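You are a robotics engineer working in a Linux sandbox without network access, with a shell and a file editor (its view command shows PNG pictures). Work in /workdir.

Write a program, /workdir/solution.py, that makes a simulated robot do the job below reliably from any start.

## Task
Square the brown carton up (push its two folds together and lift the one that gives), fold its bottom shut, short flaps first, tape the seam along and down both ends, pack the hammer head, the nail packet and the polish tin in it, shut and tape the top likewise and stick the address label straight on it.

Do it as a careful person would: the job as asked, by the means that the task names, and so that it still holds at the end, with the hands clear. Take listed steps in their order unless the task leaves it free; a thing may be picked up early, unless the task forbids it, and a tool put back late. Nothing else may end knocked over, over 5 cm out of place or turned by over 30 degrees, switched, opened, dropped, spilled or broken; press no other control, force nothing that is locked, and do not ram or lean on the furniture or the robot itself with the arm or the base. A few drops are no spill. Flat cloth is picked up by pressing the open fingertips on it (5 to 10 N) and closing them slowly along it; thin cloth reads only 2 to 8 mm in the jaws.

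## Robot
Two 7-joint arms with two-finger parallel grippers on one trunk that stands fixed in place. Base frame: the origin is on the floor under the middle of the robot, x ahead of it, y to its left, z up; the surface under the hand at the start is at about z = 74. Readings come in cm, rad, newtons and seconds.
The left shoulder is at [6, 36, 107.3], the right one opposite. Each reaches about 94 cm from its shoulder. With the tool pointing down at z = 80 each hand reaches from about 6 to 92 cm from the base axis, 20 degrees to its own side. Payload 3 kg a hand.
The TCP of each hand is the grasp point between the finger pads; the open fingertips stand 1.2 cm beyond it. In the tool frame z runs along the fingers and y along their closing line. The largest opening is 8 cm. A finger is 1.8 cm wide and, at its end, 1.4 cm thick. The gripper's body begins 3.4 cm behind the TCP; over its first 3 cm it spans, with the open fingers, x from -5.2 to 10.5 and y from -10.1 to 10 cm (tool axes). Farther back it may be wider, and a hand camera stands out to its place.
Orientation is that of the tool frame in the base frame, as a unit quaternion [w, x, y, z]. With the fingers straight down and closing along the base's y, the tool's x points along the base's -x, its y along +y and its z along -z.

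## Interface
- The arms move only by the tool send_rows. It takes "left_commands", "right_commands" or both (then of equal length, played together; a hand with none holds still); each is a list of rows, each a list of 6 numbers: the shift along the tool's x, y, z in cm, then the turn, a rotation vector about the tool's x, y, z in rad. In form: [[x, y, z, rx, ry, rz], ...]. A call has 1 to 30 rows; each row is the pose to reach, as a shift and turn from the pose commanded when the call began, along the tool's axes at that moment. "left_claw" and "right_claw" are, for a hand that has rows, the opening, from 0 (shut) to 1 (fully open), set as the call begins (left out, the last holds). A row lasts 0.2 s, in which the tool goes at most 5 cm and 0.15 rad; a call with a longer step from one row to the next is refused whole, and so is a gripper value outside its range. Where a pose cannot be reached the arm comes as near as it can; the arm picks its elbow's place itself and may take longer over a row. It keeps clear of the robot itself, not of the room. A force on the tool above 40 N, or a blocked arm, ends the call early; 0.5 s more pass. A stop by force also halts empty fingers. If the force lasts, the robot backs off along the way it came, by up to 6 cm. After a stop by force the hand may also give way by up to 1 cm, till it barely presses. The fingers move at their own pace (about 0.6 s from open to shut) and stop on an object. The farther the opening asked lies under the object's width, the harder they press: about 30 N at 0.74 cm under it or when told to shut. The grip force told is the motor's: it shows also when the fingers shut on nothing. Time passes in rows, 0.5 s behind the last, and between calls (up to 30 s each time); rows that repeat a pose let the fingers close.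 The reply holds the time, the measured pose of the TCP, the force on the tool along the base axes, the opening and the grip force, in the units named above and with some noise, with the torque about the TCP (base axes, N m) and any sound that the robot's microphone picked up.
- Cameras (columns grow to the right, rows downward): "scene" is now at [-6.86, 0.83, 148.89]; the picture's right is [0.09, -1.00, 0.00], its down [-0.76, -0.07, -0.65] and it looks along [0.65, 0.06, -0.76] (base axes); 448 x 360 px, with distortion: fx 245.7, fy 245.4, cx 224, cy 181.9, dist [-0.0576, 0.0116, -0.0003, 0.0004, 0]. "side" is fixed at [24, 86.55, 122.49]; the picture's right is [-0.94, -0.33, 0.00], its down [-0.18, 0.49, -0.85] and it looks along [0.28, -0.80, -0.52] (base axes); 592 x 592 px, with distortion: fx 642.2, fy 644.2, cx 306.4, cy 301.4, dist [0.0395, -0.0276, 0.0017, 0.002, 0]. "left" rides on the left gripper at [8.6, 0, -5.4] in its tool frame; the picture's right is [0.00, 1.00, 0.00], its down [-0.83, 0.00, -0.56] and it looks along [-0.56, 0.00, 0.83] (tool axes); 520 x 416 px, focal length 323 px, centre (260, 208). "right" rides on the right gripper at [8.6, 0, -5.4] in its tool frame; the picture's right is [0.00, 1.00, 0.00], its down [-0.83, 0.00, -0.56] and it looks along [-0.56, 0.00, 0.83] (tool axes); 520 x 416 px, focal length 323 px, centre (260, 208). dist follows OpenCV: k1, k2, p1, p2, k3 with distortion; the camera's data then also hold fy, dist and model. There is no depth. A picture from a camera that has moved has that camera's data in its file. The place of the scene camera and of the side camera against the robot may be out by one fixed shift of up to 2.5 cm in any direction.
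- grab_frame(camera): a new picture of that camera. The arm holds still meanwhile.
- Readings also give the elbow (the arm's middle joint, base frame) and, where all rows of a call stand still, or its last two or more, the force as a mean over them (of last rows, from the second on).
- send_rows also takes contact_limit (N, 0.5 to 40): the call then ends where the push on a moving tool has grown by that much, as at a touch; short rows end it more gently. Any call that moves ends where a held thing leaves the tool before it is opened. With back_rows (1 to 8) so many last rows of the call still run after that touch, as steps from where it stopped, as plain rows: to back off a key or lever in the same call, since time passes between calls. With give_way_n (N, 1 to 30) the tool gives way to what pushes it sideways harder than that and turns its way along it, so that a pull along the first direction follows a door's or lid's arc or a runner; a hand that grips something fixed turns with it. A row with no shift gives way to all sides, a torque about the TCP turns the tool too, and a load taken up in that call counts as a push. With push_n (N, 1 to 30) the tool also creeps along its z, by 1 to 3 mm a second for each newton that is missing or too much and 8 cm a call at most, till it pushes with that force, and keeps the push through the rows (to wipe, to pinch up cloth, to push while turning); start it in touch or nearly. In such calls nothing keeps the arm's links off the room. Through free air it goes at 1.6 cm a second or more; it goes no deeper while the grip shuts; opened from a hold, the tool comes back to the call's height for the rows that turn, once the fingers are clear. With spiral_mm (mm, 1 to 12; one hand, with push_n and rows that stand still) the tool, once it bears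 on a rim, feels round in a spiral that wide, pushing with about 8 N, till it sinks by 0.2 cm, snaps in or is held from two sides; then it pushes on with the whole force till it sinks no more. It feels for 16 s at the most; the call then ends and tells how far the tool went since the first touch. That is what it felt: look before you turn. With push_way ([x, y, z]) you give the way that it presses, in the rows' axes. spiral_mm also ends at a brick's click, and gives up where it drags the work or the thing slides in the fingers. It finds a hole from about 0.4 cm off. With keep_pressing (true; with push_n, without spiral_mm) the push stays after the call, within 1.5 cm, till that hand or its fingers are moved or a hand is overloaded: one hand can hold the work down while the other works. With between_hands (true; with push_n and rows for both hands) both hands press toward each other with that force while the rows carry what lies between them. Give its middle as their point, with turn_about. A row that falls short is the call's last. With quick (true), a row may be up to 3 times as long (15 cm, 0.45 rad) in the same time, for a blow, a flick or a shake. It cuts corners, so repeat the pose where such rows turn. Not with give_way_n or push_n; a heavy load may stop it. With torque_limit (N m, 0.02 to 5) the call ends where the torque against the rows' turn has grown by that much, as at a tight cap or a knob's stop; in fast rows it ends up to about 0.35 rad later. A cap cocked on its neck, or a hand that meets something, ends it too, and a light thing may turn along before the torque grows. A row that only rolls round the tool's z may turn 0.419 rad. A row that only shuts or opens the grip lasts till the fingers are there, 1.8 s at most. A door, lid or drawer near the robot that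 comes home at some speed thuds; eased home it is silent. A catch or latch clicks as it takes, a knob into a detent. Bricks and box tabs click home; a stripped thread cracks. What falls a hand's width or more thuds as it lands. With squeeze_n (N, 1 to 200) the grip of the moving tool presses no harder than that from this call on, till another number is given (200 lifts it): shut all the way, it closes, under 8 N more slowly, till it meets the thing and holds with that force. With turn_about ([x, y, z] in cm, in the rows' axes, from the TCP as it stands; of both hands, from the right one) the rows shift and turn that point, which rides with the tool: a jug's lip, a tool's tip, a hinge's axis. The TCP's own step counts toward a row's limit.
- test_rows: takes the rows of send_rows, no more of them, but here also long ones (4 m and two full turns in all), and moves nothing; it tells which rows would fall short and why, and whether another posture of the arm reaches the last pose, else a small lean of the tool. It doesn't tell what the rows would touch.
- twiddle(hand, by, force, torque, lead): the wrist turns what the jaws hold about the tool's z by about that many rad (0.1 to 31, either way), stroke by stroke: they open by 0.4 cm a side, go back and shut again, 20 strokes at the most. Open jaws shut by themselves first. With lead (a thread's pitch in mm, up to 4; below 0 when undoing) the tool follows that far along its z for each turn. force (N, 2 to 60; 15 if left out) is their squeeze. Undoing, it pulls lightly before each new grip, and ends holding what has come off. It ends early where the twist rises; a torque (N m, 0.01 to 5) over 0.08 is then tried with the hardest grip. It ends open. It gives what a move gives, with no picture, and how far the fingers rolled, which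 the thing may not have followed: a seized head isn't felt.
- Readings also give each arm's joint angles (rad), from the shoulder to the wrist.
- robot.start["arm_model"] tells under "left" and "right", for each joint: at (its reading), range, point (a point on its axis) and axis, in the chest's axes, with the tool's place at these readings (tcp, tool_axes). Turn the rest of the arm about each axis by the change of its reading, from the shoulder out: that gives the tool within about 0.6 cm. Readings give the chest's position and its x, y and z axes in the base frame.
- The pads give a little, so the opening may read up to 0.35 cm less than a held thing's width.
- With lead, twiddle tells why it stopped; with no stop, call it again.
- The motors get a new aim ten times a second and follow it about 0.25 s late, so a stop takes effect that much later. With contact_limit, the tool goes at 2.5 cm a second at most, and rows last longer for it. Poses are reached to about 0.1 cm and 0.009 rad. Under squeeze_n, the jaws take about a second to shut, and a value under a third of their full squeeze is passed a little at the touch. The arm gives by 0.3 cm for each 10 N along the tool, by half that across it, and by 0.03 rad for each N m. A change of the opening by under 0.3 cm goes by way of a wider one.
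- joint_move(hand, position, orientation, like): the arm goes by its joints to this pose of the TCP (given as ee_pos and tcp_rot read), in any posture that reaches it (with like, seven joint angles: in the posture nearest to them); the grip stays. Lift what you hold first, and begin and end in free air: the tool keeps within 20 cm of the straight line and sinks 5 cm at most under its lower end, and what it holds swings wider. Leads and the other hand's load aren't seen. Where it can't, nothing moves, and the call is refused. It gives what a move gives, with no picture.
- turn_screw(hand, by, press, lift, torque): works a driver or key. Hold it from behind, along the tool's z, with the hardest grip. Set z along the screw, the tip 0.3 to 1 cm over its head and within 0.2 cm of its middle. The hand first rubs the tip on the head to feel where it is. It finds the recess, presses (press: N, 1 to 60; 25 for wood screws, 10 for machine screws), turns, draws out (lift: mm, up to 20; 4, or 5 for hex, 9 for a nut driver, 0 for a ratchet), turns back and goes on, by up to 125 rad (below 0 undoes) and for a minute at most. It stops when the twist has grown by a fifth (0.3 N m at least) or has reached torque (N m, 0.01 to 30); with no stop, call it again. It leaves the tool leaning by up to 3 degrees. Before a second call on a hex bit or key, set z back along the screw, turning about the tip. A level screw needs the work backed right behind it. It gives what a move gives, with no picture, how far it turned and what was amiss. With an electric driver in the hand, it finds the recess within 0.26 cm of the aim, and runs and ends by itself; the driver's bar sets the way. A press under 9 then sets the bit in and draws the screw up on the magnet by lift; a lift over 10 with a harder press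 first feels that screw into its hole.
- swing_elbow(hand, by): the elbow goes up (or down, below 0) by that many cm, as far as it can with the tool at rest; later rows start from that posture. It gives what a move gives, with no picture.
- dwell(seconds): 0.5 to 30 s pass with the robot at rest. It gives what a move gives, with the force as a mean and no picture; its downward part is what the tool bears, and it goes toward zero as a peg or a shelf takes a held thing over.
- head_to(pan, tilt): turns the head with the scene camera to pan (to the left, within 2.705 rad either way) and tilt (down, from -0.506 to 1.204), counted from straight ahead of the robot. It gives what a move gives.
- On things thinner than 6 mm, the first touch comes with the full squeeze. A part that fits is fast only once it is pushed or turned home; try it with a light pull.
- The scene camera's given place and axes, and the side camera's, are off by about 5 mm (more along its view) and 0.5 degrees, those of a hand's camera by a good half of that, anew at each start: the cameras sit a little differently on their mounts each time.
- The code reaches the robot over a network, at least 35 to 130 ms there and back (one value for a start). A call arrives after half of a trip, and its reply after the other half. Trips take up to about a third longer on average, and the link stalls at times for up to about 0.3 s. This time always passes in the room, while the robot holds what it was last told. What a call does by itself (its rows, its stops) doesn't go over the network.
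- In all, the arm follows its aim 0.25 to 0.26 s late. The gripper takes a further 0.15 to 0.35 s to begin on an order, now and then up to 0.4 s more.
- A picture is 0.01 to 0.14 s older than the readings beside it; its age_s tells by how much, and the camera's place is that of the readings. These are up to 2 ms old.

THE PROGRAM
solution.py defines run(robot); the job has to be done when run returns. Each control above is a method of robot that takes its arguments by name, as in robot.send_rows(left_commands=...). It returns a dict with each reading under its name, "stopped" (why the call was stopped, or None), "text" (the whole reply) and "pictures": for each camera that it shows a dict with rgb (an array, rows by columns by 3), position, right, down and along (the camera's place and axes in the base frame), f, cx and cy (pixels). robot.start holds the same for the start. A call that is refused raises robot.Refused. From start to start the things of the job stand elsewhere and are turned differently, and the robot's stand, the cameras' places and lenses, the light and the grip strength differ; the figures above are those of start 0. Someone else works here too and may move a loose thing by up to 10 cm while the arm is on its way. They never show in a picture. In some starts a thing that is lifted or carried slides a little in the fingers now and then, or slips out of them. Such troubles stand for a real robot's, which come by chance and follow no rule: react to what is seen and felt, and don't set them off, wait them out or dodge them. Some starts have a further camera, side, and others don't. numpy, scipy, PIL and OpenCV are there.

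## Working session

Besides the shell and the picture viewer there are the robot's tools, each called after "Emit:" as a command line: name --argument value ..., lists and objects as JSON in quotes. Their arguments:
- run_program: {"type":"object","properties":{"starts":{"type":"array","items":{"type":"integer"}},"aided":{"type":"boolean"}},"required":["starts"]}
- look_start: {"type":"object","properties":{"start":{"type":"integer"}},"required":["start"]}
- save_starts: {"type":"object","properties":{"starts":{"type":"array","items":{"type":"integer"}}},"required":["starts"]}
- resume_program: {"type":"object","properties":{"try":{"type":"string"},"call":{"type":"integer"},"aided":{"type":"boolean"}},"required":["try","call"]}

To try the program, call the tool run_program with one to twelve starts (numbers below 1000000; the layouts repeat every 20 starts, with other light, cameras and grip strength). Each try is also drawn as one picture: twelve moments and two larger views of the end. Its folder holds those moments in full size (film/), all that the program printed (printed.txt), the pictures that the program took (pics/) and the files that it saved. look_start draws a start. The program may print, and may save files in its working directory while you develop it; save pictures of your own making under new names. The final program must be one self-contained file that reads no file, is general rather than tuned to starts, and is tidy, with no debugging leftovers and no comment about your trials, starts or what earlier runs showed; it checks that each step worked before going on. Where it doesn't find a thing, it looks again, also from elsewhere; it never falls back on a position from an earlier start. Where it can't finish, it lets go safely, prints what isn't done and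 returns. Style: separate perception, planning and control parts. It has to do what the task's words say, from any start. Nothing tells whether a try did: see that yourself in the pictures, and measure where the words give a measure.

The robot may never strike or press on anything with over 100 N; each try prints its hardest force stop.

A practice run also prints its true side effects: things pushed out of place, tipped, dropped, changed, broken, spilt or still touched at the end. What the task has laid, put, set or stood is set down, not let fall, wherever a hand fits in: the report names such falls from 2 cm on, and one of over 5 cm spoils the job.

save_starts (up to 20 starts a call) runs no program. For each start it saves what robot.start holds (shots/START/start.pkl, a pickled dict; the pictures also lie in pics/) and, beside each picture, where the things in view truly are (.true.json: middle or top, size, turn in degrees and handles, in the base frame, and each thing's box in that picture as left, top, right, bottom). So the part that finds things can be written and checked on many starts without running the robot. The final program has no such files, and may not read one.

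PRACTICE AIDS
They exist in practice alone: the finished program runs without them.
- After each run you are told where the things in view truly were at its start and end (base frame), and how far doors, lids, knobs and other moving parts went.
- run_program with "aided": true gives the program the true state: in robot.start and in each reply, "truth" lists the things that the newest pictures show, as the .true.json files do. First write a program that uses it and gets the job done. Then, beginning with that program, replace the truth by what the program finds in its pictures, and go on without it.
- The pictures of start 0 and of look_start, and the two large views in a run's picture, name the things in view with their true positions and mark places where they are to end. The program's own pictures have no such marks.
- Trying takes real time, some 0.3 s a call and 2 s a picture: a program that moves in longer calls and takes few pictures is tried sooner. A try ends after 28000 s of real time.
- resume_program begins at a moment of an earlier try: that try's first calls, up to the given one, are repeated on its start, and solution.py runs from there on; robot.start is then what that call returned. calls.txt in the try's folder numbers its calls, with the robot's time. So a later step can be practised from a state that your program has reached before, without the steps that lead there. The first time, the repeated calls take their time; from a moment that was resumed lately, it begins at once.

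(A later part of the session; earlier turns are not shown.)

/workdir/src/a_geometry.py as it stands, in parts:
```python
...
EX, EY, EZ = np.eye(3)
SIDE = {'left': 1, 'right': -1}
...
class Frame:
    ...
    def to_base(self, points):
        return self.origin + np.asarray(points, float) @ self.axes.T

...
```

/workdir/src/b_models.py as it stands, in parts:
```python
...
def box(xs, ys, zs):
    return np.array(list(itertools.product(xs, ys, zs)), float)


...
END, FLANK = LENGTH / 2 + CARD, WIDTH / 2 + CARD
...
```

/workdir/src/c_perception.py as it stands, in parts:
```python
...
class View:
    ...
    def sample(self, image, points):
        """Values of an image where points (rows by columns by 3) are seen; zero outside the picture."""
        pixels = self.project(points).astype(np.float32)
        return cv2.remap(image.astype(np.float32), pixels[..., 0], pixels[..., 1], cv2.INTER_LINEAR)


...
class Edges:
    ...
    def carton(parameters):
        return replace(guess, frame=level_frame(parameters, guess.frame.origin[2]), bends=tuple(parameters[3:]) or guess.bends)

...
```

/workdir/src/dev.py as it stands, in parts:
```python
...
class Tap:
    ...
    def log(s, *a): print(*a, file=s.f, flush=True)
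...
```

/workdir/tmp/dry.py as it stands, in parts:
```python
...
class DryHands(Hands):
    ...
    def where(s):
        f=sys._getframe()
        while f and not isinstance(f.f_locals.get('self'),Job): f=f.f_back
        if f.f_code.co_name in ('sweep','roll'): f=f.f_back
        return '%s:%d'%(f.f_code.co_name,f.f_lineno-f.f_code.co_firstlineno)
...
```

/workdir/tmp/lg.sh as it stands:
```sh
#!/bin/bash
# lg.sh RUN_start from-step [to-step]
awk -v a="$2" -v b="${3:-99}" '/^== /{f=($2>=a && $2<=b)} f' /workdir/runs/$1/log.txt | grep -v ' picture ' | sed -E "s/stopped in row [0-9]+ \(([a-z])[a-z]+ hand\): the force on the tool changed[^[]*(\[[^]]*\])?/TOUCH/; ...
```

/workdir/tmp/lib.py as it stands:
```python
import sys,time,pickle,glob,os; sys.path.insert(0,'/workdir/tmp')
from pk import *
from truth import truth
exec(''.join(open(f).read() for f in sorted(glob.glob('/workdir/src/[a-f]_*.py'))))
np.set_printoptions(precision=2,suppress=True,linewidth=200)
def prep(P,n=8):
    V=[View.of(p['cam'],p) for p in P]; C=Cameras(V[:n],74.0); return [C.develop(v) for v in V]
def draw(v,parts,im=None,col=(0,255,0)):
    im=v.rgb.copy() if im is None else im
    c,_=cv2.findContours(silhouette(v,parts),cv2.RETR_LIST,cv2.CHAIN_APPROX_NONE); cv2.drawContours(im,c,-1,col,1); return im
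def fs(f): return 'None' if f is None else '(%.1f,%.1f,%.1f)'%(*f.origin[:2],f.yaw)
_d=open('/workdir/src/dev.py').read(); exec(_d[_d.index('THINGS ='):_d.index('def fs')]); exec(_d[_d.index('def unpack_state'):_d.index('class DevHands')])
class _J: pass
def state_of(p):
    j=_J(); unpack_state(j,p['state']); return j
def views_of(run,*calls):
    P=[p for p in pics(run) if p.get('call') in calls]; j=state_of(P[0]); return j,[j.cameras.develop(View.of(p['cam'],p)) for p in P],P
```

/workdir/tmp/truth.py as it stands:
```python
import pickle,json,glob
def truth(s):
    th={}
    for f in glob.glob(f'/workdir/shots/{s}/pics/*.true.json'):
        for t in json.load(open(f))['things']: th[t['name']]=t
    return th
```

View /workdir/tmp/m.png

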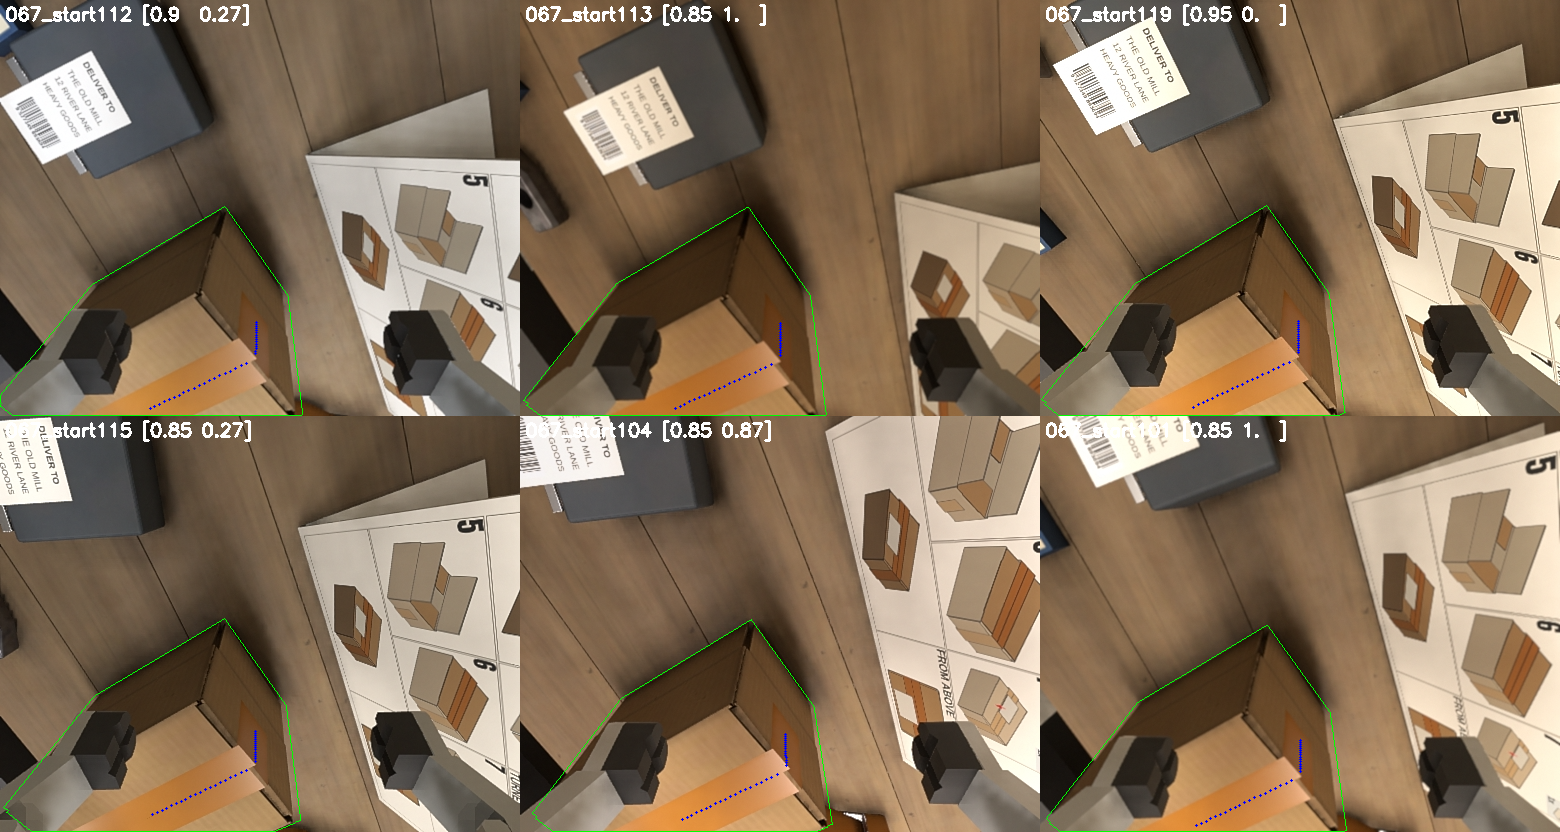

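```bash
cd /workdir && cat > tmp/m4.py <<'E'
exec(open('/workdir/tmp/lib.py').read())
for r in sorted(glob.glob('/workdir/runs/06[0467]_*')):
    if not os.path.exists(r+'/log.txt'): continue
    run=r.split('/')[-1]; log=open(r+'/log.txt').read().split('\n'); seen=set()
    for a,b in zip(log,log[1:]):
        if 'NOTE tape' in b and (key:=(a.split()[1],b.split()[2])) not in seen:
            seen.add(key); c=int(a.split()[0]); j,V,P=views_of(run,c); v=V[0]; F=j.carton.frame; top=j.carton.stance.top; end=SIDE[v.hand]
            ys=np.array([-4.4,-3.6,-1.6,-.8,0,.8,1.6,3.6,4.4]); o=''
            for s in (box(end*np.arange(1,9.6,1.),(0,),(top,)),box((end*END,),(0,),top-np.arange(.6,4.1,.6))):
                pts=F.to_base(s[:,None]+np.outer(ys,EY)); ok=v.sample(v.valid,pts)>.99
                for w in ((1,1,0),):
                    W=np.where(ok,v.sample(v.tint@w,pts),np.nan); o+=' | '+' '.join('%3.0f'%(100*x) for x in np.nanmedian(W[:,2:7],1)-np.nanmean(W[:,[0,1,7,8]],1))
            print(run,key[0],key[1][0],b.split()[3:],o)
E
python tmp/m4.py 2>&1 | grep -v Warn
```

```text
  W=np.where(ok,v.sample(v.tint@w,pts),np.nan); o+=' | '+' '.join('%3.0f'%(100*x) for x in np.nanmedian(W[:,2:7],1)-np.nanmean(W[:,[0,1,7,8]],1))
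060_start95 s6 l ['1.0', '1.0']  | nan nan nan  65  62  60  53  49  43 |  31  26  30  32  32  32
060_start95 s6 r ['1.0', '1.0']  |  80  83  81  81  83  83  83  81  83 |  71  70  62  62  61  58
060_start95 s13 l ['1.0', '1.0']  | nan nan  49  54  56  57  54  48  43 |  47  41  40  42  45  48
060_start95 s13 r ['1.0', '1.0']  |  81  80  83  81  81  83  82  83  83 |  77  71  68  67  66  64
060_start96 s6 l ['1.0', '1.0']  | nan nan  63  63  65  62  59  55  49 |  29  28  31  35  36  32
060_start96 s6 r ['1.0', '1.0']  |  85  87  87  85  87  88  87  88  90 |  82  66  62  59  57  57
060_start96 s13 l ['1.0', '1.0']  | nan nan nan  52  57  60  59  55  51 |  53  41  42  44  48  50
060_start96 s13 r ['1.0', '1.0']  |  85  86  86  85  87  88  88  87  86 |  77  68  66  65  63  62
066_start80 s6 l ['1.0', '0.87']  | nan nan nan  58  56  51  44  37  30 |  24  28  31  34  37  13
066_start80 s6 r ['1.0', '1.0']  |  82  82  82  82  82  83  83  82  82 |  76  69  62  56  55  54
067_start101 s6 l ['0.85', '1.0']  | nan nan nan  47  41  33  24  13   2 |  18  13  14  15  16  18
067_start102 s6 l ['1.0', '1.0']  | nan nan nan  61  57  54  50  45  37 |  24  21  23  20  22  28
067_start102 s6 r ['1.0', '1.0']  |  82  83  81  81  82  83  81  81  81 |  73  70  59  59  57  56
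067_start102 s13 l ['1.0', '1.0']  | nan nan nan  58  56  55  50  43  36 |  48  41  42  45  47  48
067_start102 s13 r ['1.0', '1.0']  |  80  81  81  81  82  82  81  81  82 |  75  68  67  67  68  66
067_start104 s6 l ['0.85', '0.87']  | nan nan  56  50  43  35  25  13   1 |  -2  20  21  22  21  22
067_start109 s6 l ['0.9', '1.0']  | nan nan nan  51  43  38  27  19   9 |  21  20  22  26  26  31
067_start109 s6 r ['1.0', '1.0']  |  78  81  79  78  78  79  79  77  78 |  67  69  63  62  60  59
067_start110 s6 l ['1.0', '1.0']  | nan nan nan  60  61  59  55  52  46 |  36  34  33  35  36  36
067_start110 s6 r ['1.0', '1.0']  |  78  78  76  77  77  78  78  78  76 |  61  64  49  47  45  44
067_start110 s13 l ['1.0', '1.0']  | nan nan nan  58  60  59  57  52  49 |  55  44  46  45  41  42
067_start110 s13 r ['1.0', '1.0']  |  76  79  78  78  79  80  80  78  78 |  66  61  56  56  56  56
067_start111 s6 l ['1.0', '1.0']  | nan nan  63  58  55  50  42  35  21 |  21  19  17  14  17  26
067_start111 s6 r ['1.0', '1.0']  |  80  80  79  79  80  80  80  78  79 |  75  64  61  59  57  55
067_start112 s6 l ['0.9', '0.27']  | nan nan nan nan  47  41  31  22  11 |   8   3   6   8  11  16
067_start113 s6 l ['0.85', '1.0']  | nan nan nan  48  43  34  25  15   0 |  23  20  24  25  27  30
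067_start114 s6 l ['1.0', '1.0']  | nan nan  60  57  52  47  40  31  23 |  28  25  23  26  29  30
067_start114 s6 r ['1.0', '1.0']  |  77  78  77  77  77  77  79  77  77 |  65  71  60  58  57  55
067_start114 s13 l ['0.95', '1.0']  | nan nan  61  57  52  49  40  31  23 |  47  41  41  45  44  46
067_start114 s13 r ['1.0', '1.0']  |  78  78  79  78  78  78  79  78  77 |  69  63  61  61  60  59
067_start115 s6 l ['0.85', '0.27']  | nan  56  51  48  42  35  25  16   5 |   9   7   7   7  10  14
067_start119 s6 l ['0.95', '0.0']  | nan nan nan  56  50  45  39  28  18 |   9   5   6   6   7  11
```

```bash
cd /workdir && for s in 107 111 109; do echo == $s; grep -B6 -A8 "left the tool; the" runs/067_start$s/log.txt | grep -v picture | sed -E 's/stopped in row ([0-9]+).*left the tool.*one/LEFT row \1/; s/  +/ /g' | cut -c1-170; done
```

```text
== 107
 found tape gun (61.0,-41.0,10.8) [([60.9, -41.0], 11.0, 0)]
113 s6 send L[-7. 0.7 17.6] F[-0.6 -0. 17.7] T0.30 w6.38 R[ 3. -47.6 6.7] F[-0.9 -0.2 0.4] T0.04 w4.58 
114 s6 send c L[-7. 0.8 17.6] F[-1.1 0.3 17.4] T0.30 w6.38 R[ 2.9 -47.3 2.1] F[-0. -0.4 0.5] T0.02 w4.58 
115 s6 send L[-7. 0.8 17.6] F[-1.9 -1.1 17.4] T0.29 w6.39 R[ 3. -47.4 2.2] F[-1.3 -1.7 -0.1] T0.21 w2.19 
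116 s6 send L[-7. 0.8 17.6] F[-0.9 -1. 17. ] T0.28 w6.39 R[-4.1 -32.5 29.3] F[0.6 0.6 -2.8] T0.28 w2.19 
117 s6 send L[-6.9 0.8 17.6] F[-5. 1.4 18.4] T0.27 w6.42 R[ 6.9 -21. 34.2] F[1.4 0.4 -0.3] T0.14 w0.00 LEFT row 12']
 TROUBLE a move was stopped (LEFT row 12) ['run_gun', 'tape_far_end', 'roll', 'go', 'move', 'move']
118 s6 send L[-6.9 0.8 17.6] F[-2. -0.3 17.2] T0.24 w6.42 R[ 6.8 -16.2 32.9] F[-0.2 0.4 0.1] T0.04 w8.01 
119 s6 join L[-6.9 0.8 17.6] F[-1.1 -0.3 16.5] T0.28 w6.42 R[ 7. -16.2 32.8] F[0.6 0.7 0.8] T0.01 w8.01 
 carton (50.1,3.9,6.1) [90 90 90] true (50.0,3.9,3.6) bbf=90 btf=1 bw=93 fbf=90 ftf=0 lbf=95 ltf=0 lw=87 rbf=96 rtf=-0 rw=87
121 s6 send L[-6.8 0.6 17.6] F[-1.1 -0.4 17.8] T0.30 w6.42 R[ 2.2 -47.8 19. ] F[-0.1 0.2 0.5] T0.03 w8.01 
 found tape gun None [([44.4, -9.0], -8.0, 90)]
123 s6 send L[-6.8 0.7 17.6] F[-1.6 0.3 17.2] T0.31 w6.43 R[-6.7 -23.3 37. ] F[-0.7 -0.6 -0.1] T0.04 w8.01 
== 111
112 s6 send L[-6.9 0.8 17.6] F[-3.5 -0.3 17.6] T0.23 w6.32 R[-7.8 -36.8 19. ] F[0.2 -0. 1. ] T0.03 w8.01 
 found tape gun (50.3,-30.7,12.5) [([50.1, -30.7], 12.0, 0)]
114 s6 send L[-6.9 0.8 17.6] F[-3.9 1. 17.1] T0.21 w6.32 R[-7.5 -37.1 6.5] F[0.6 0.1 0.1] T0.01 w4.61 
115 s6 send c L[-6.9 0.8 17.6] F[-3.2 0.3 18.7] T0.22 w6.32 R[-7.9 -36.7 2.3] F[0.1 0.3 -0.8] T0.03 w4.61 
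116 s6 send L[-6.9 0.8 17.6] F[-1.8 0.5 17.2] T0.16 w6.32 R[-7.9 -36.8 2.4] F[-1.1 -3. 6.8] T0.21 w2.18 
117 s6 send L[-6.9 0.8 17.6] F[-2.1 1.5 16.8] T0.18 w6.30 R[-6.2 -33.7 29.4] F[0. 0. 0.] T0.02 w0.01 LEFT row 11']
 TROUBLE a move was stopped (LEFT row 11) ['run_gun', 'take_gun', 'travel', 'move', 'move']
118 s6 send L[-6.8 0.8 17.6] F[-2.6 -0.6 17.1] T0.21 w6.31 R[ 7.2 -15.6 32.8] F[0.4 1.2 0.2] T0.04 w7.99 
119 s6 join L[-6.8 0.8 17.6] F[-1.7 -0.7 16.6] T0.23 w6.31 R[ 7. -15.6 32.8] F[0.8 -0.5 -0.3] T0.03 w7.99 
 carton (51.3,4.1,5.2) [90 90 90] true (51.0,4.3,4.0) bbf=90 btf=0 bw=93 fbf=90 ftf=1 lbf=95 ltf=0 lw=87 rbf=96 rtf=-0 rw=87
121 s6 send L[-6.9 0.8 17.6] F[-2.8 -0.9 16.3] T0.22 w6.36 R[-7.9 -36.8 19.2] F[-0.5 -0.5 -0.9] T0.01 w7.99 
 found tape gun (42.7,-36.8,20.7) [([42.7, -36.7], 20.0, 0)]
123 s6 send L[-6.9 0.8 17.6] F[-3. -0.1 17.9] T0.16 w6.36 R[-12. -39.7 22. ] F[-0.1 0.3 0.1] T0.03 w7.99 
== 109
 found tape gun (57.3,-16.6,10.6) [([57.2, -16.5], 10.0, 0)]
275 s13 send L[-7.2 0.4 10.7] F[-2.7 0.5 17.5] T0.19 w6.37 R[-8.2 -33. 6.9] F[0.5 0.2 -0.7] T0.06 w4.59 
276 s13 send c L[-7.2 0.4 10.7] F[-2.9 1.2 18. ] T0.20 w6.37 R[-8.2 -32.9 2.1] F[0. -0.6 0.4] T0.03 w4.59 
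277 s13 send L[-7.2 0.4 10.7] F[-3.1 0.8 17.5] T0.19 w6.37 R[-8.1 -32.9 2.1] F[-0.4 -2. 5.1] T0.28 w2.21 
278 s13 send L[-7.2 0.4 10.7] F[-3.1 0.4 18. ] T0.18 w6.37 R[-8.3 -33.1 22.4] F[-0.1 1.1 -4. ] T0.23 w2.21 
279 s13 send L[-7.2 0.4 10.7] F[-3.4 -0.2 16.3] T0.22 w6.41 R[ 0. -25.6 25.4] F[-0.2 0.4 -1.1] T0.08 w0.03 LEFT row 8']
 TROUBLE a move was stopped (LEFT row 8) ['run_gun', 'tape_far_end', 'roll', 'go', 'move', 'move']
280 s13 send L[-7.2 0.4 10.7] F[-2.6 0.2 17.6] T0.20 w6.41 R[ 2.7 -17.5 32.9] F[0.3 -0.9 0.3] T0.03 w7.99 
 carton (51.6,14.8,16.4) [90 90 90] true (51.4,15.1,18.7) bbf=90 btf=90 bw=93 fbf=90 ftf=90 lbf=90 ltf=90 lw=87 rbf=90 rtf=90 rw=87
282 s13 send L[-7.2 0.4 10.7] F[-2.2 0.7 16.5] T0.16 w6.41 R[-7.8 -32.9 19.1] F[0.3 -0.4 -0.1] T0.03 w7.99 
 found tape gun None [([54.0, -20.1], 89.0, 176)]
284 s13 send L[-7.2 0.4 10.7] F[-3. 0.5 17.7] T0.18 w6.41 R[-15.3 -31.9 36.6] F[-1.5 -0.7 -0.6] T0.04 w7.99 
```

```bash
cd /workdir && for s in 113 115; do echo == $s; grep "== 6" runs/067_start$s/log.txt; grep -B5 -A4 "TROUBLE an arm" runs/067_start$s/log.txt | grep -v picture | sed -E 's/stopped in row ([0-9]+).*changed.*/TOUCH/; s/  +/ /g; s/L\[[^]]*\] F\[[^]]*\] T[0-9.]+ w[0-9.]+//' | cut -c1-220; done; grep -c LIM runs/067_*/log.txt
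```

```text
== 113
== 6 shut and tape the bottom site (44.0,9.0,12.5)
191 s6 send p  R[-6. 0.7 35.7] F[1.3 1.6 5.5] T0.31 w2.19 ['heard: rip, rip, rip, rip, rip']
192 s6 send p  R[-20.3 0.7 31.9] F[0.8 -0.6 3.5] T0.64 w2.19 LIM[-0.8 1.4 1.7 3. 0.3 -0.5 0.6] ['heard: rip, rip, rip, rip']
193 s6 send p  R[-20.2 0.7 32. ] F[-0.3 0.4 3.4] T0.43 w2.19 LIM[-0.9 1.4 1.7 3. 0.3 -0.5 0.6] 
194 s6 send  R[-21.9 0.7 32. ] F[-1.1 0.2 -2. ] T0.22 w2.19 LIM[-0.8 1.6 1.8 3. 0.6 -0.6 0.4] ['right hand out of reach, approached as far as the arm can: row 6 (row 6: joint 4, 6 at its end (1 is at the shoulder); short
195 s6 send  R[-22.2 0.7 31.8] F[-5.5 -0.4 3.5] T0.27 w2.19 LIM[-0.8 1.6 1.8 3. 0.6 -0.6 0.4] ['right hand out of reach, approached as far as the arm can: row 2 (row 2: joint 4, 6 at its end (1 is at the shoulder); short
 TROUBLE an arm fell short ['run_gun', 'tape_near_end', 'roll', 'go', 'move', 'move']
196 s6 send  R[-22.2 0.8 31.9] F[-0.4 -0.3 -2.4] T0.27 w2.19 LIM[-0.8 1.6 1.8 3. 0.6 -0.6 0.4] ['right hand out of reach, approached as far as the arm can: row 1 (row 1: joint 4, 6 at its end (1 is at the shoulder); shor
197 s6 send  R[-24. 1.3 40.7] F[-0.3 0.6 -4. ] T0.25 w2.19 LIM[-0.8 1.4 2.2 3. 0.8 -0.5 0.6] ['heard: snap']
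198 s6 send  R[-10.5 -35.5 4.8] F[-0.2 -0.3 -3.3] T0.26 w2.19 
199 s6 send c  R[-10.2 -35.4 2.2] F[0.5 -0.4 -2.4] T0.25 w2.21 TOUCH
== 115
== 6 shut and tape the bottom site (48.0,8.0,7.5)
166 s6 send p  R[-6.1 0.7 36.1] F[0.6 -0.2 3.3] T0.22 w2.21 ['heard: rip, rip, rip, rip, rip']
167 s6 send p  R[-20.3 0.8 32.3] F[-0.9 0.4 2.6] T0.62 w2.21 LIM[-0.9 1.4 1.7 3. 0.2 -0.5 0.7] ['heard: rip, rip, rip']
168 s6 send p  R[-20.7 0.8 32.2] F[1. -0.2 2.3] T0.45 w2.21 LIM[-0.9 1.4 1.7 3. 0.2 -0.5 0.7] ['heard: rip']
169 s6 send  R[-23.1 0.8 31.8] F[-0.2 0.9 -4.3] T0.28 w2.21 LIM[-0.8 1.4 1.6 3. 0.1 -0.6 0.8] ['right hand out of reach, approached as far as the arm can: row 8 (row 8: joint 4, 6 at its end (1 is at the shoulder); short
170 s6 send  R[-23.2 0.8 31.6] F[-1.1 0.1 -3.1] T0.31 w2.21 LIM[-0.8 1.4 1.7 3. 0.1 -0.6 0.7] ['right hand out of reach, approached as far as the arm can: row 2 (row 2: joint 4, 6 at its end (1 is at the shoulder); short
 TROUBLE an arm fell short ['run_gun', 'tape_near_end', 'roll', 'go', 'move', 'move']
171 s6 send  R[-23.3 0.9 31.8] F[-0.1 -0.8 -4. ] T0.27 w2.21 LIM[-0.8 1.4 1.7 3. 0.2 -0.6 0.7] ['right hand out of reach, approached as far as the arm can: row 1 (row 1: joint 4, 6 at its end (1 is at the shoulder); shor
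172 s6 send  R[-25. 1.2 40.5] F[-1.2 -0. -5. ] T0.24 w2.21 LIM[-0.9 1.3 2.1 3. 0.5 -0.5 0.9] ['heard: snap']
173 s6 send  R[-11.9 -34.1 4.3] F[1. -0.3 -3.8] T0.33 w2.21 
174 s6 send c  R[-11.9 -34.3 2.3] F[-0.3 0.6 -4. ] T0.25 w2.21 TOUCH
--
202 s6 send p  R[-6. 0.8 36.1] F[0.1 0.1 4.3] T0.21 w2.19 ['heard: rip, rip, rip, rip, rip']
203 s6 send p  R[-20.1 0.8 32.4] F[-0.3 0.6 4.1] T0.55 w2.19 LIM[-0.9 1.4 1.7 3. 0.2 -0.5 0.8] ['heard: rip, rip, rip']
204 s6 send p  R[-20.5 0.8 32.3] F[-1.2 1.3 2.4] T0.42 w2.19 LIM[-0.9 1.4 1.7 3. 0.2 -0.5 0.8] ['heard: rip']
205 s6 send  R[-23.1 0.8 31.7] F[-0.4 -0.8 -3.9] T0.28 w2.19 LIM[-0.8 1.3 1.6 3. 0. -0.6 0.9] ['right hand out of reach, approached as far as the arm can: row 8 (row 8: joint 4, 6 at its end (1 is at the shoulder); short
206 s6 send  R[-23.2 0.8 31.5] F[-0.7 0. -3.2] T0.30 w2.19 LIM[-0.8 1.3 1.6 3. -0.1 -0.6 1. ] ['right hand out of reach, approached as far as the arm can: row 2 (row 2: joint 4, 6 at its end (1 is at the shoulder); short
 TROUBLE an arm fell short ['run_gun', 'tape_near_end', 'roll', 'go', 'move', 'move']
207 s6 send  R[-23.4 0.9 31.6] F[0.5 -0.5 -4.6] T0.28 w2.19 LIM[-0.8 1.2 1.6 3. -0.2 -0.6 1. ] ['right hand out of reach, approached as far as the arm can: row 1 (row 1: joint 4, 6 at its end (1 is at the shoulder); shor
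208 s6 send  R[-25. 1. 40.4] F[0.8 0.8 -4.2] T0.25 w2.19 LIM[-1.1 1. 1.9 3. -0.3 -0.5 1.6] ['heard: snap']
209 s6 send  R[-11.8 -34.3 4.1] F[0.8 0.1 -4.6] T0.30 w2.19 
210 s6 send c  R[-11.7 -34.3 2.1] F[-0.4 -0.2 -0.9] T0.12 w2.19 TOUCH
runs/067_start101/log.txt:0
runs/067_start102/log.txt:0
runs/067_start104/log.txt:0
runs/067_start107/log.txt:0
runs/067_start109/log.txt:0
runs/067_start110/log.txt:0
runs/067_start111/log.txt:9
runs/067_start112/log.txt:26
runs/067_start113/log.txt:31
runs/067_start114/log.txt:0
runs/067_start115/log.txt:49
runs/067_start119/log.txt:30
```

```bash
cd /workdir && W=190 tmp/lg.sh 067_start111 6 | sed -n '28,200p' | awk 'NR<16 || /TROUBLE|carton|NOTE|==|s7/' | cut -c1-190
```

```text
 carton (51.3,4.1,5.2) [90 90 90] true (51.0,4.3,4.0) bbf=90 btf=0 bw=93 fbf=90 ftf=1 lbf=95 ltf=0 lw=87 rbf=96 rtf=-0 rw=87
121 s6 L[-6.9 0.8 17.6] F[-2.8 -0.9 16.3] T0.22 w6.36 R[-7.9 -36.8 19.2] F[-0.5 -0.5 -0.9] T0.01 w7.99 
 found tape gun (42.7,-36.8,20.7) [([42.7, -36.7], 20.0, 0)]
123 s6 L[-6.9 0.8 17.6] F[-3. -0.1 17.9] T0.16 w6.36 R[-12. -39.7 22. ] F[-0.1 0.3 0.1] T0.03 w7.99 
 found tape gun (42.8,-36.7,20.8) [([42.7, -36.7], 20.0, 0)]
125 s6 L[-6.9 0.8 17.6] F[-2.6 -0.1 16.6] T0.25 w6.36 R[-12.3 -40. 7.9] F[0.6 -0.1 0.1] T0.07 w0.58 
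126 s6 p L[-6.9 0.7 18. ] F[-1.6 1. 7.5] T0.09 w6.38 R[-12.3 -40. 6.6] F[-0.4 -1.1 -0.6] T0.01 w0.58 stopped in row 5 (right hand): FORCE at 40 N
 TROUBLE a move was stopped (stopped in row 5 (right hand): FORCE at 40 N
127 s6 L[-6.9 0.7 18. ] F[-0.8 0.9 8.1] T0.10 w6.38 R[ 6.9 -15.5 32.8] F[0.1 0.1 -0.1] T0.02 w7.98 
 carton (51.1,4.2,6.4) [90 90 90] true (51.0,4.2,4.0) bbf=84 btf=-0 bw=93 fbf=86 ftf=1 lbf=95 ltf=0 lw=87 rbf=96 rtf=-0 rw=87
129 s6 L[-6.7 0.7 18. ] F[0.4 0.9 7.9] T0.11 w6.38 R[-13.2 -39.7 22.2] F[-0.3 0.3 -0.7] T0.03 w7.98 
 found tape gun (42.7,-36.7,20.6) [([42.7, -36.7], 20.0, 0)]
131 s6 L[-6.7 0.7 18. ] F[-1.2 -0.1 7.9] T0.08 w6.38 R[-12.9 -39.9 7.8] F[0.6 -0.5 -0.2] T0.02 w0.58 
132 s6 p L[-6.7 0.7 18. ] F[-0.2 -0.8 8.3] T0.06 w6.38 R[-13. -39.9 6.6] F[0. -0.7 0.7] T0.06 w0.58 
133 s6 p L[-6.7 0.8 18. ] F[-0.3 0.7 7.8] T0.07 w6.38 R[-5.9 -34.4 6.6] F[-2. -2.5 8.3] T0.03 w0.54 
 carton (51.2,4.4,6.5) [90 90 90] true (51.0,4.4,4.4) bbf=88 btf=0 bw=93 fbf=87 ftf=1 lbf=95 ltf=0 lw=87 rbf=96 rtf=-0 rw=87
 NOTE tape left 1.0 1.0
 NOTE tape right 1.0 1.0
== 7 turn the carton upright site (51.0,5.0,2.5)
200 s7 L[-4.2 16.6 32.8] F[-0.3 -0.4 -0.2] T0.01 w7.99 R[ 6.5 -16.1 33.1] F[-0.8 0.6 0.6] T0.02 w8.00 
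201 s7 join L[-4.2 16.6 32.8] F[-0.2 0.8 -0.3] T0.05 w7.99 R[ 6.6 -16.1 32.9] F[0.1 0.3 0.2] T0.04 w8.00 
 carton (51.2,4.4,6.2) [90 90 90] true (51.0,4.4,4.4) bbf=88 btf=0 bw=93 fbf=87 ftf=1 lbf=95 ltf=0 lw=87 rbf=96 rtf=-0 rw=87
204 s7 L[0. 10.7 11.5] F[-0.5 -0.1 0.3] T0.02 w7.99 R[ 0. -10.8 11.8] F[-0.7 0.1 0.8] T0.01 w8.00 
205 s7 L[0. 8.8 11.7] F[1.8 10.5 -0.1] T0.08 w7.99 R[0.2 -8.7 11.7] F[-1.1 -11.1 2.8] T0.21 w8.00 
206 s7 L[-1.2 9.1 17.3] F[0.2 10.8 1.3] T0.14 w7.99 R[-1.5 -8.1 17.2] F[-0.9 -10.6 -1.4] T0.14 w8.00 
207 s7 L[0.5 9.5 17.3] F[2.5 10.4 0.3] T0.09 w7.96 R[-0.6 -8.1 17.1] F[-3.6 -12.1 -0.7] T0.31 w8.00 
208 s7 L[0.5 9.5 8. ] F[1.6 9.4 0.4] T0.09 w7.96 R[-0.7 -8.2 7.8] F[-1.1 -8.8 -1.1] T0.21 w8.00 
209 s7 L[0.4 9.4 7.3] F[0.8 11.1 9.1] T0.13 w7.98 R[-0.7 -8.2 7.1] F[-0.8 -7.7 6.3] T0.27 w8.00 
210 s7 L[0.6 12. 12.1] F[-0.3 -0.2 -0.1] T0.02 w7.99 R[-0.9 -10.6 12. ] F[0.4 0.3 -0.4] T0.02 w8.00 
211 s7 L[-4.1 16.3 32.5] F[0.2 0.1 0.1] T0.07 w7.99 R[ 6.6 -15.8 32.5] F[-0.1 -0.3 1.2] T0.02 w8.00 
212 s7 L[-4.1 16.5 32.9] F[0.7 0.7 -0.7] T0.01 w7.99 R[ 6.8 -16. 32.8] F[0.8 -0.4 -0.6] T0.06 w8.00 
213 s7 join L[-4.2 16.5 32.9] F[-0.1 -0.9 -0.2] T0.01 w7.99 R[ 6.7 -16. 32.8] F[-0.6 -0.5 -0.2] T0.01 w8.00 
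214 s7 join L[-4.2 16.5 32.8] F[-0.9 -0.4 -0.8] T0.01 w7.99 R[ 6.8 -16. 32.8] F[0.4 -0.4 0.1] T0.01 w8.00 
 carton (51.1,6.1,4.6) [90 90 90] true (51.1,5.2,5.2) bbf=87 btf=0 bw=93 fbf=87 ftf=0 lbf=95 ltf=0 lw=87 rbf=96 rtf=-0 rw=87
 TROUBLE the carton is not upright ['overturn', 'check']
217 s7 L[-4.9 15.3 36.7] F[-0.2 -0.2 -0.4] T0.05 w7.99 R[ 7.4 -18.2 36.8] F[-0.2 -0.8 0.3] T0.04 w8.00 
218 s7 L[-4.7 14.7 32.7] F[-0.6 -0.2 0.1] T0.01 w7.99 R[ 7. -17.6 32.8] F[0.1 -0.2 -0.4] T0.05 w8.00 
219 s7 join L[-4.7 14.7 32.7] F[0.9 -0.2 0.1] T0.01 w7.99 R[ 7. -17.6 32.8] F[0.8 0.5 -0.2] T0.04 w8.00 
 carton (51.1,6.1,4.9) [90 90 90] true (51.1,5.2,5.2) bbf=87 btf=0 bw=93 fbf=87 ftf=0 lbf=95 ltf=0 lw=87 rbf=96 rtf=-0 rw=87
222 s7 L[-4.5 14.7 32.8] F[-0.2 -0.6 -0.2] T0.02 w7.99 R[ 7.1 -17.6 32.8] F[-0. -0.3 0. ] T0.04 w8.00 
223 s7 join L[-4.5 14.7 32.8] F[0.3 -0.7 0.1] T0.02 w7.99 R[ 7.1 -17.6 32.8] F[0.6 0.3 0.1] T0.05 w8.00 
 carton (51.1,6.1,4.7) [90 90 90] true (51.1,5.2,5.2) bbf=87 btf=0 bw=93 fbf=87 ftf=0 lbf=95 ltf=0 lw=87 rbf=96 rtf=-0 rw=87
226 s7 L[0.1 10.5 11.6] F[-0.3 0. 0.3] T0.03 w7.99 R[-0.1 -10.7 11.6] F[-0. -0.2 -0.4] T0.07 w8.00 
227 s7 L[0. 8.6 11.7] F[-0.6 7.1 0.2] T0.15 w8.00 R[0.1 -8.7 11.7] F[0.7 -8.2 -1.2] T0.15 w7.99 
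228 s7 L[-1.2 8.1 17.3] F[0.1 9.2 -0.1] T0.13 w7.99 R[-1.5 -9.2 17.2] F[-1.3 -9.9 -1. ] T0.11 w7.99 
229 s7 L[0.2 7.7 17.2] F[0.4 11.1 -0.5] T0.13 w7.99 R[-0.5 -10. 17.2] F[-0.5 -9.7 -0.6] T0.22 w7.99 
230 s7 L[0.2 7.9 8. ] F[1.1 8.7 -1.3] T0.15 w7.99 R[-0.6 -9.8 8. ] F[-0.5 -9. -0.7] T0.18 w7.99 
231 s7 L[0.3 7.9 7.1] F[0.2 10.5 -0.2] T0.16 w7.97 R[-0.4 -9.8 7.4] F[-2.7 -9.3 7.7] T0.24 w7.99 
232 s7 L[0.1 10.3 12.2] F[0.7 -0.1 -0.4] T0.05 w7.97 R[-0.7 -12.5 12.1] F[-0.3 0.1 0.2] T0.04 w7.99 
233 s7 L[-4.8 14.7 32.8] F[0.1 0.1 -0.7] T0.02 w7.97 R[ 7.1 -17.6 32.8] F[-1.1 -0.1 0. ] T0.03 w7.99 
234 s7 L[-4.7 14.7 32.8] F[0.3 1.1 -0.7] T0.05 w7.97 R[ 7.1 -17.6 32.8] F[0. -0.8 -0.5] T0.02 w7.99 
235 s7 join L[-4.7 14.7 32.8] F[0.4 -0.3 0.9] T0.04 w7.97 R[ 7.1 -17.6 32.8] F[-0.7 -0.7 1.1] T0.03 w7.99 
 carton (51.3,5.1,2.8) [90 90 90] true (51.0,5.2,0.0) bbf=87 btf=1 bw=93 fbf=86 ftf=2 lbf=93 ltf=0 lw=87 rbf=93 rtf=-0 rw=87
 TROUBLE the carton is not upright ['overturn', 'check']
```

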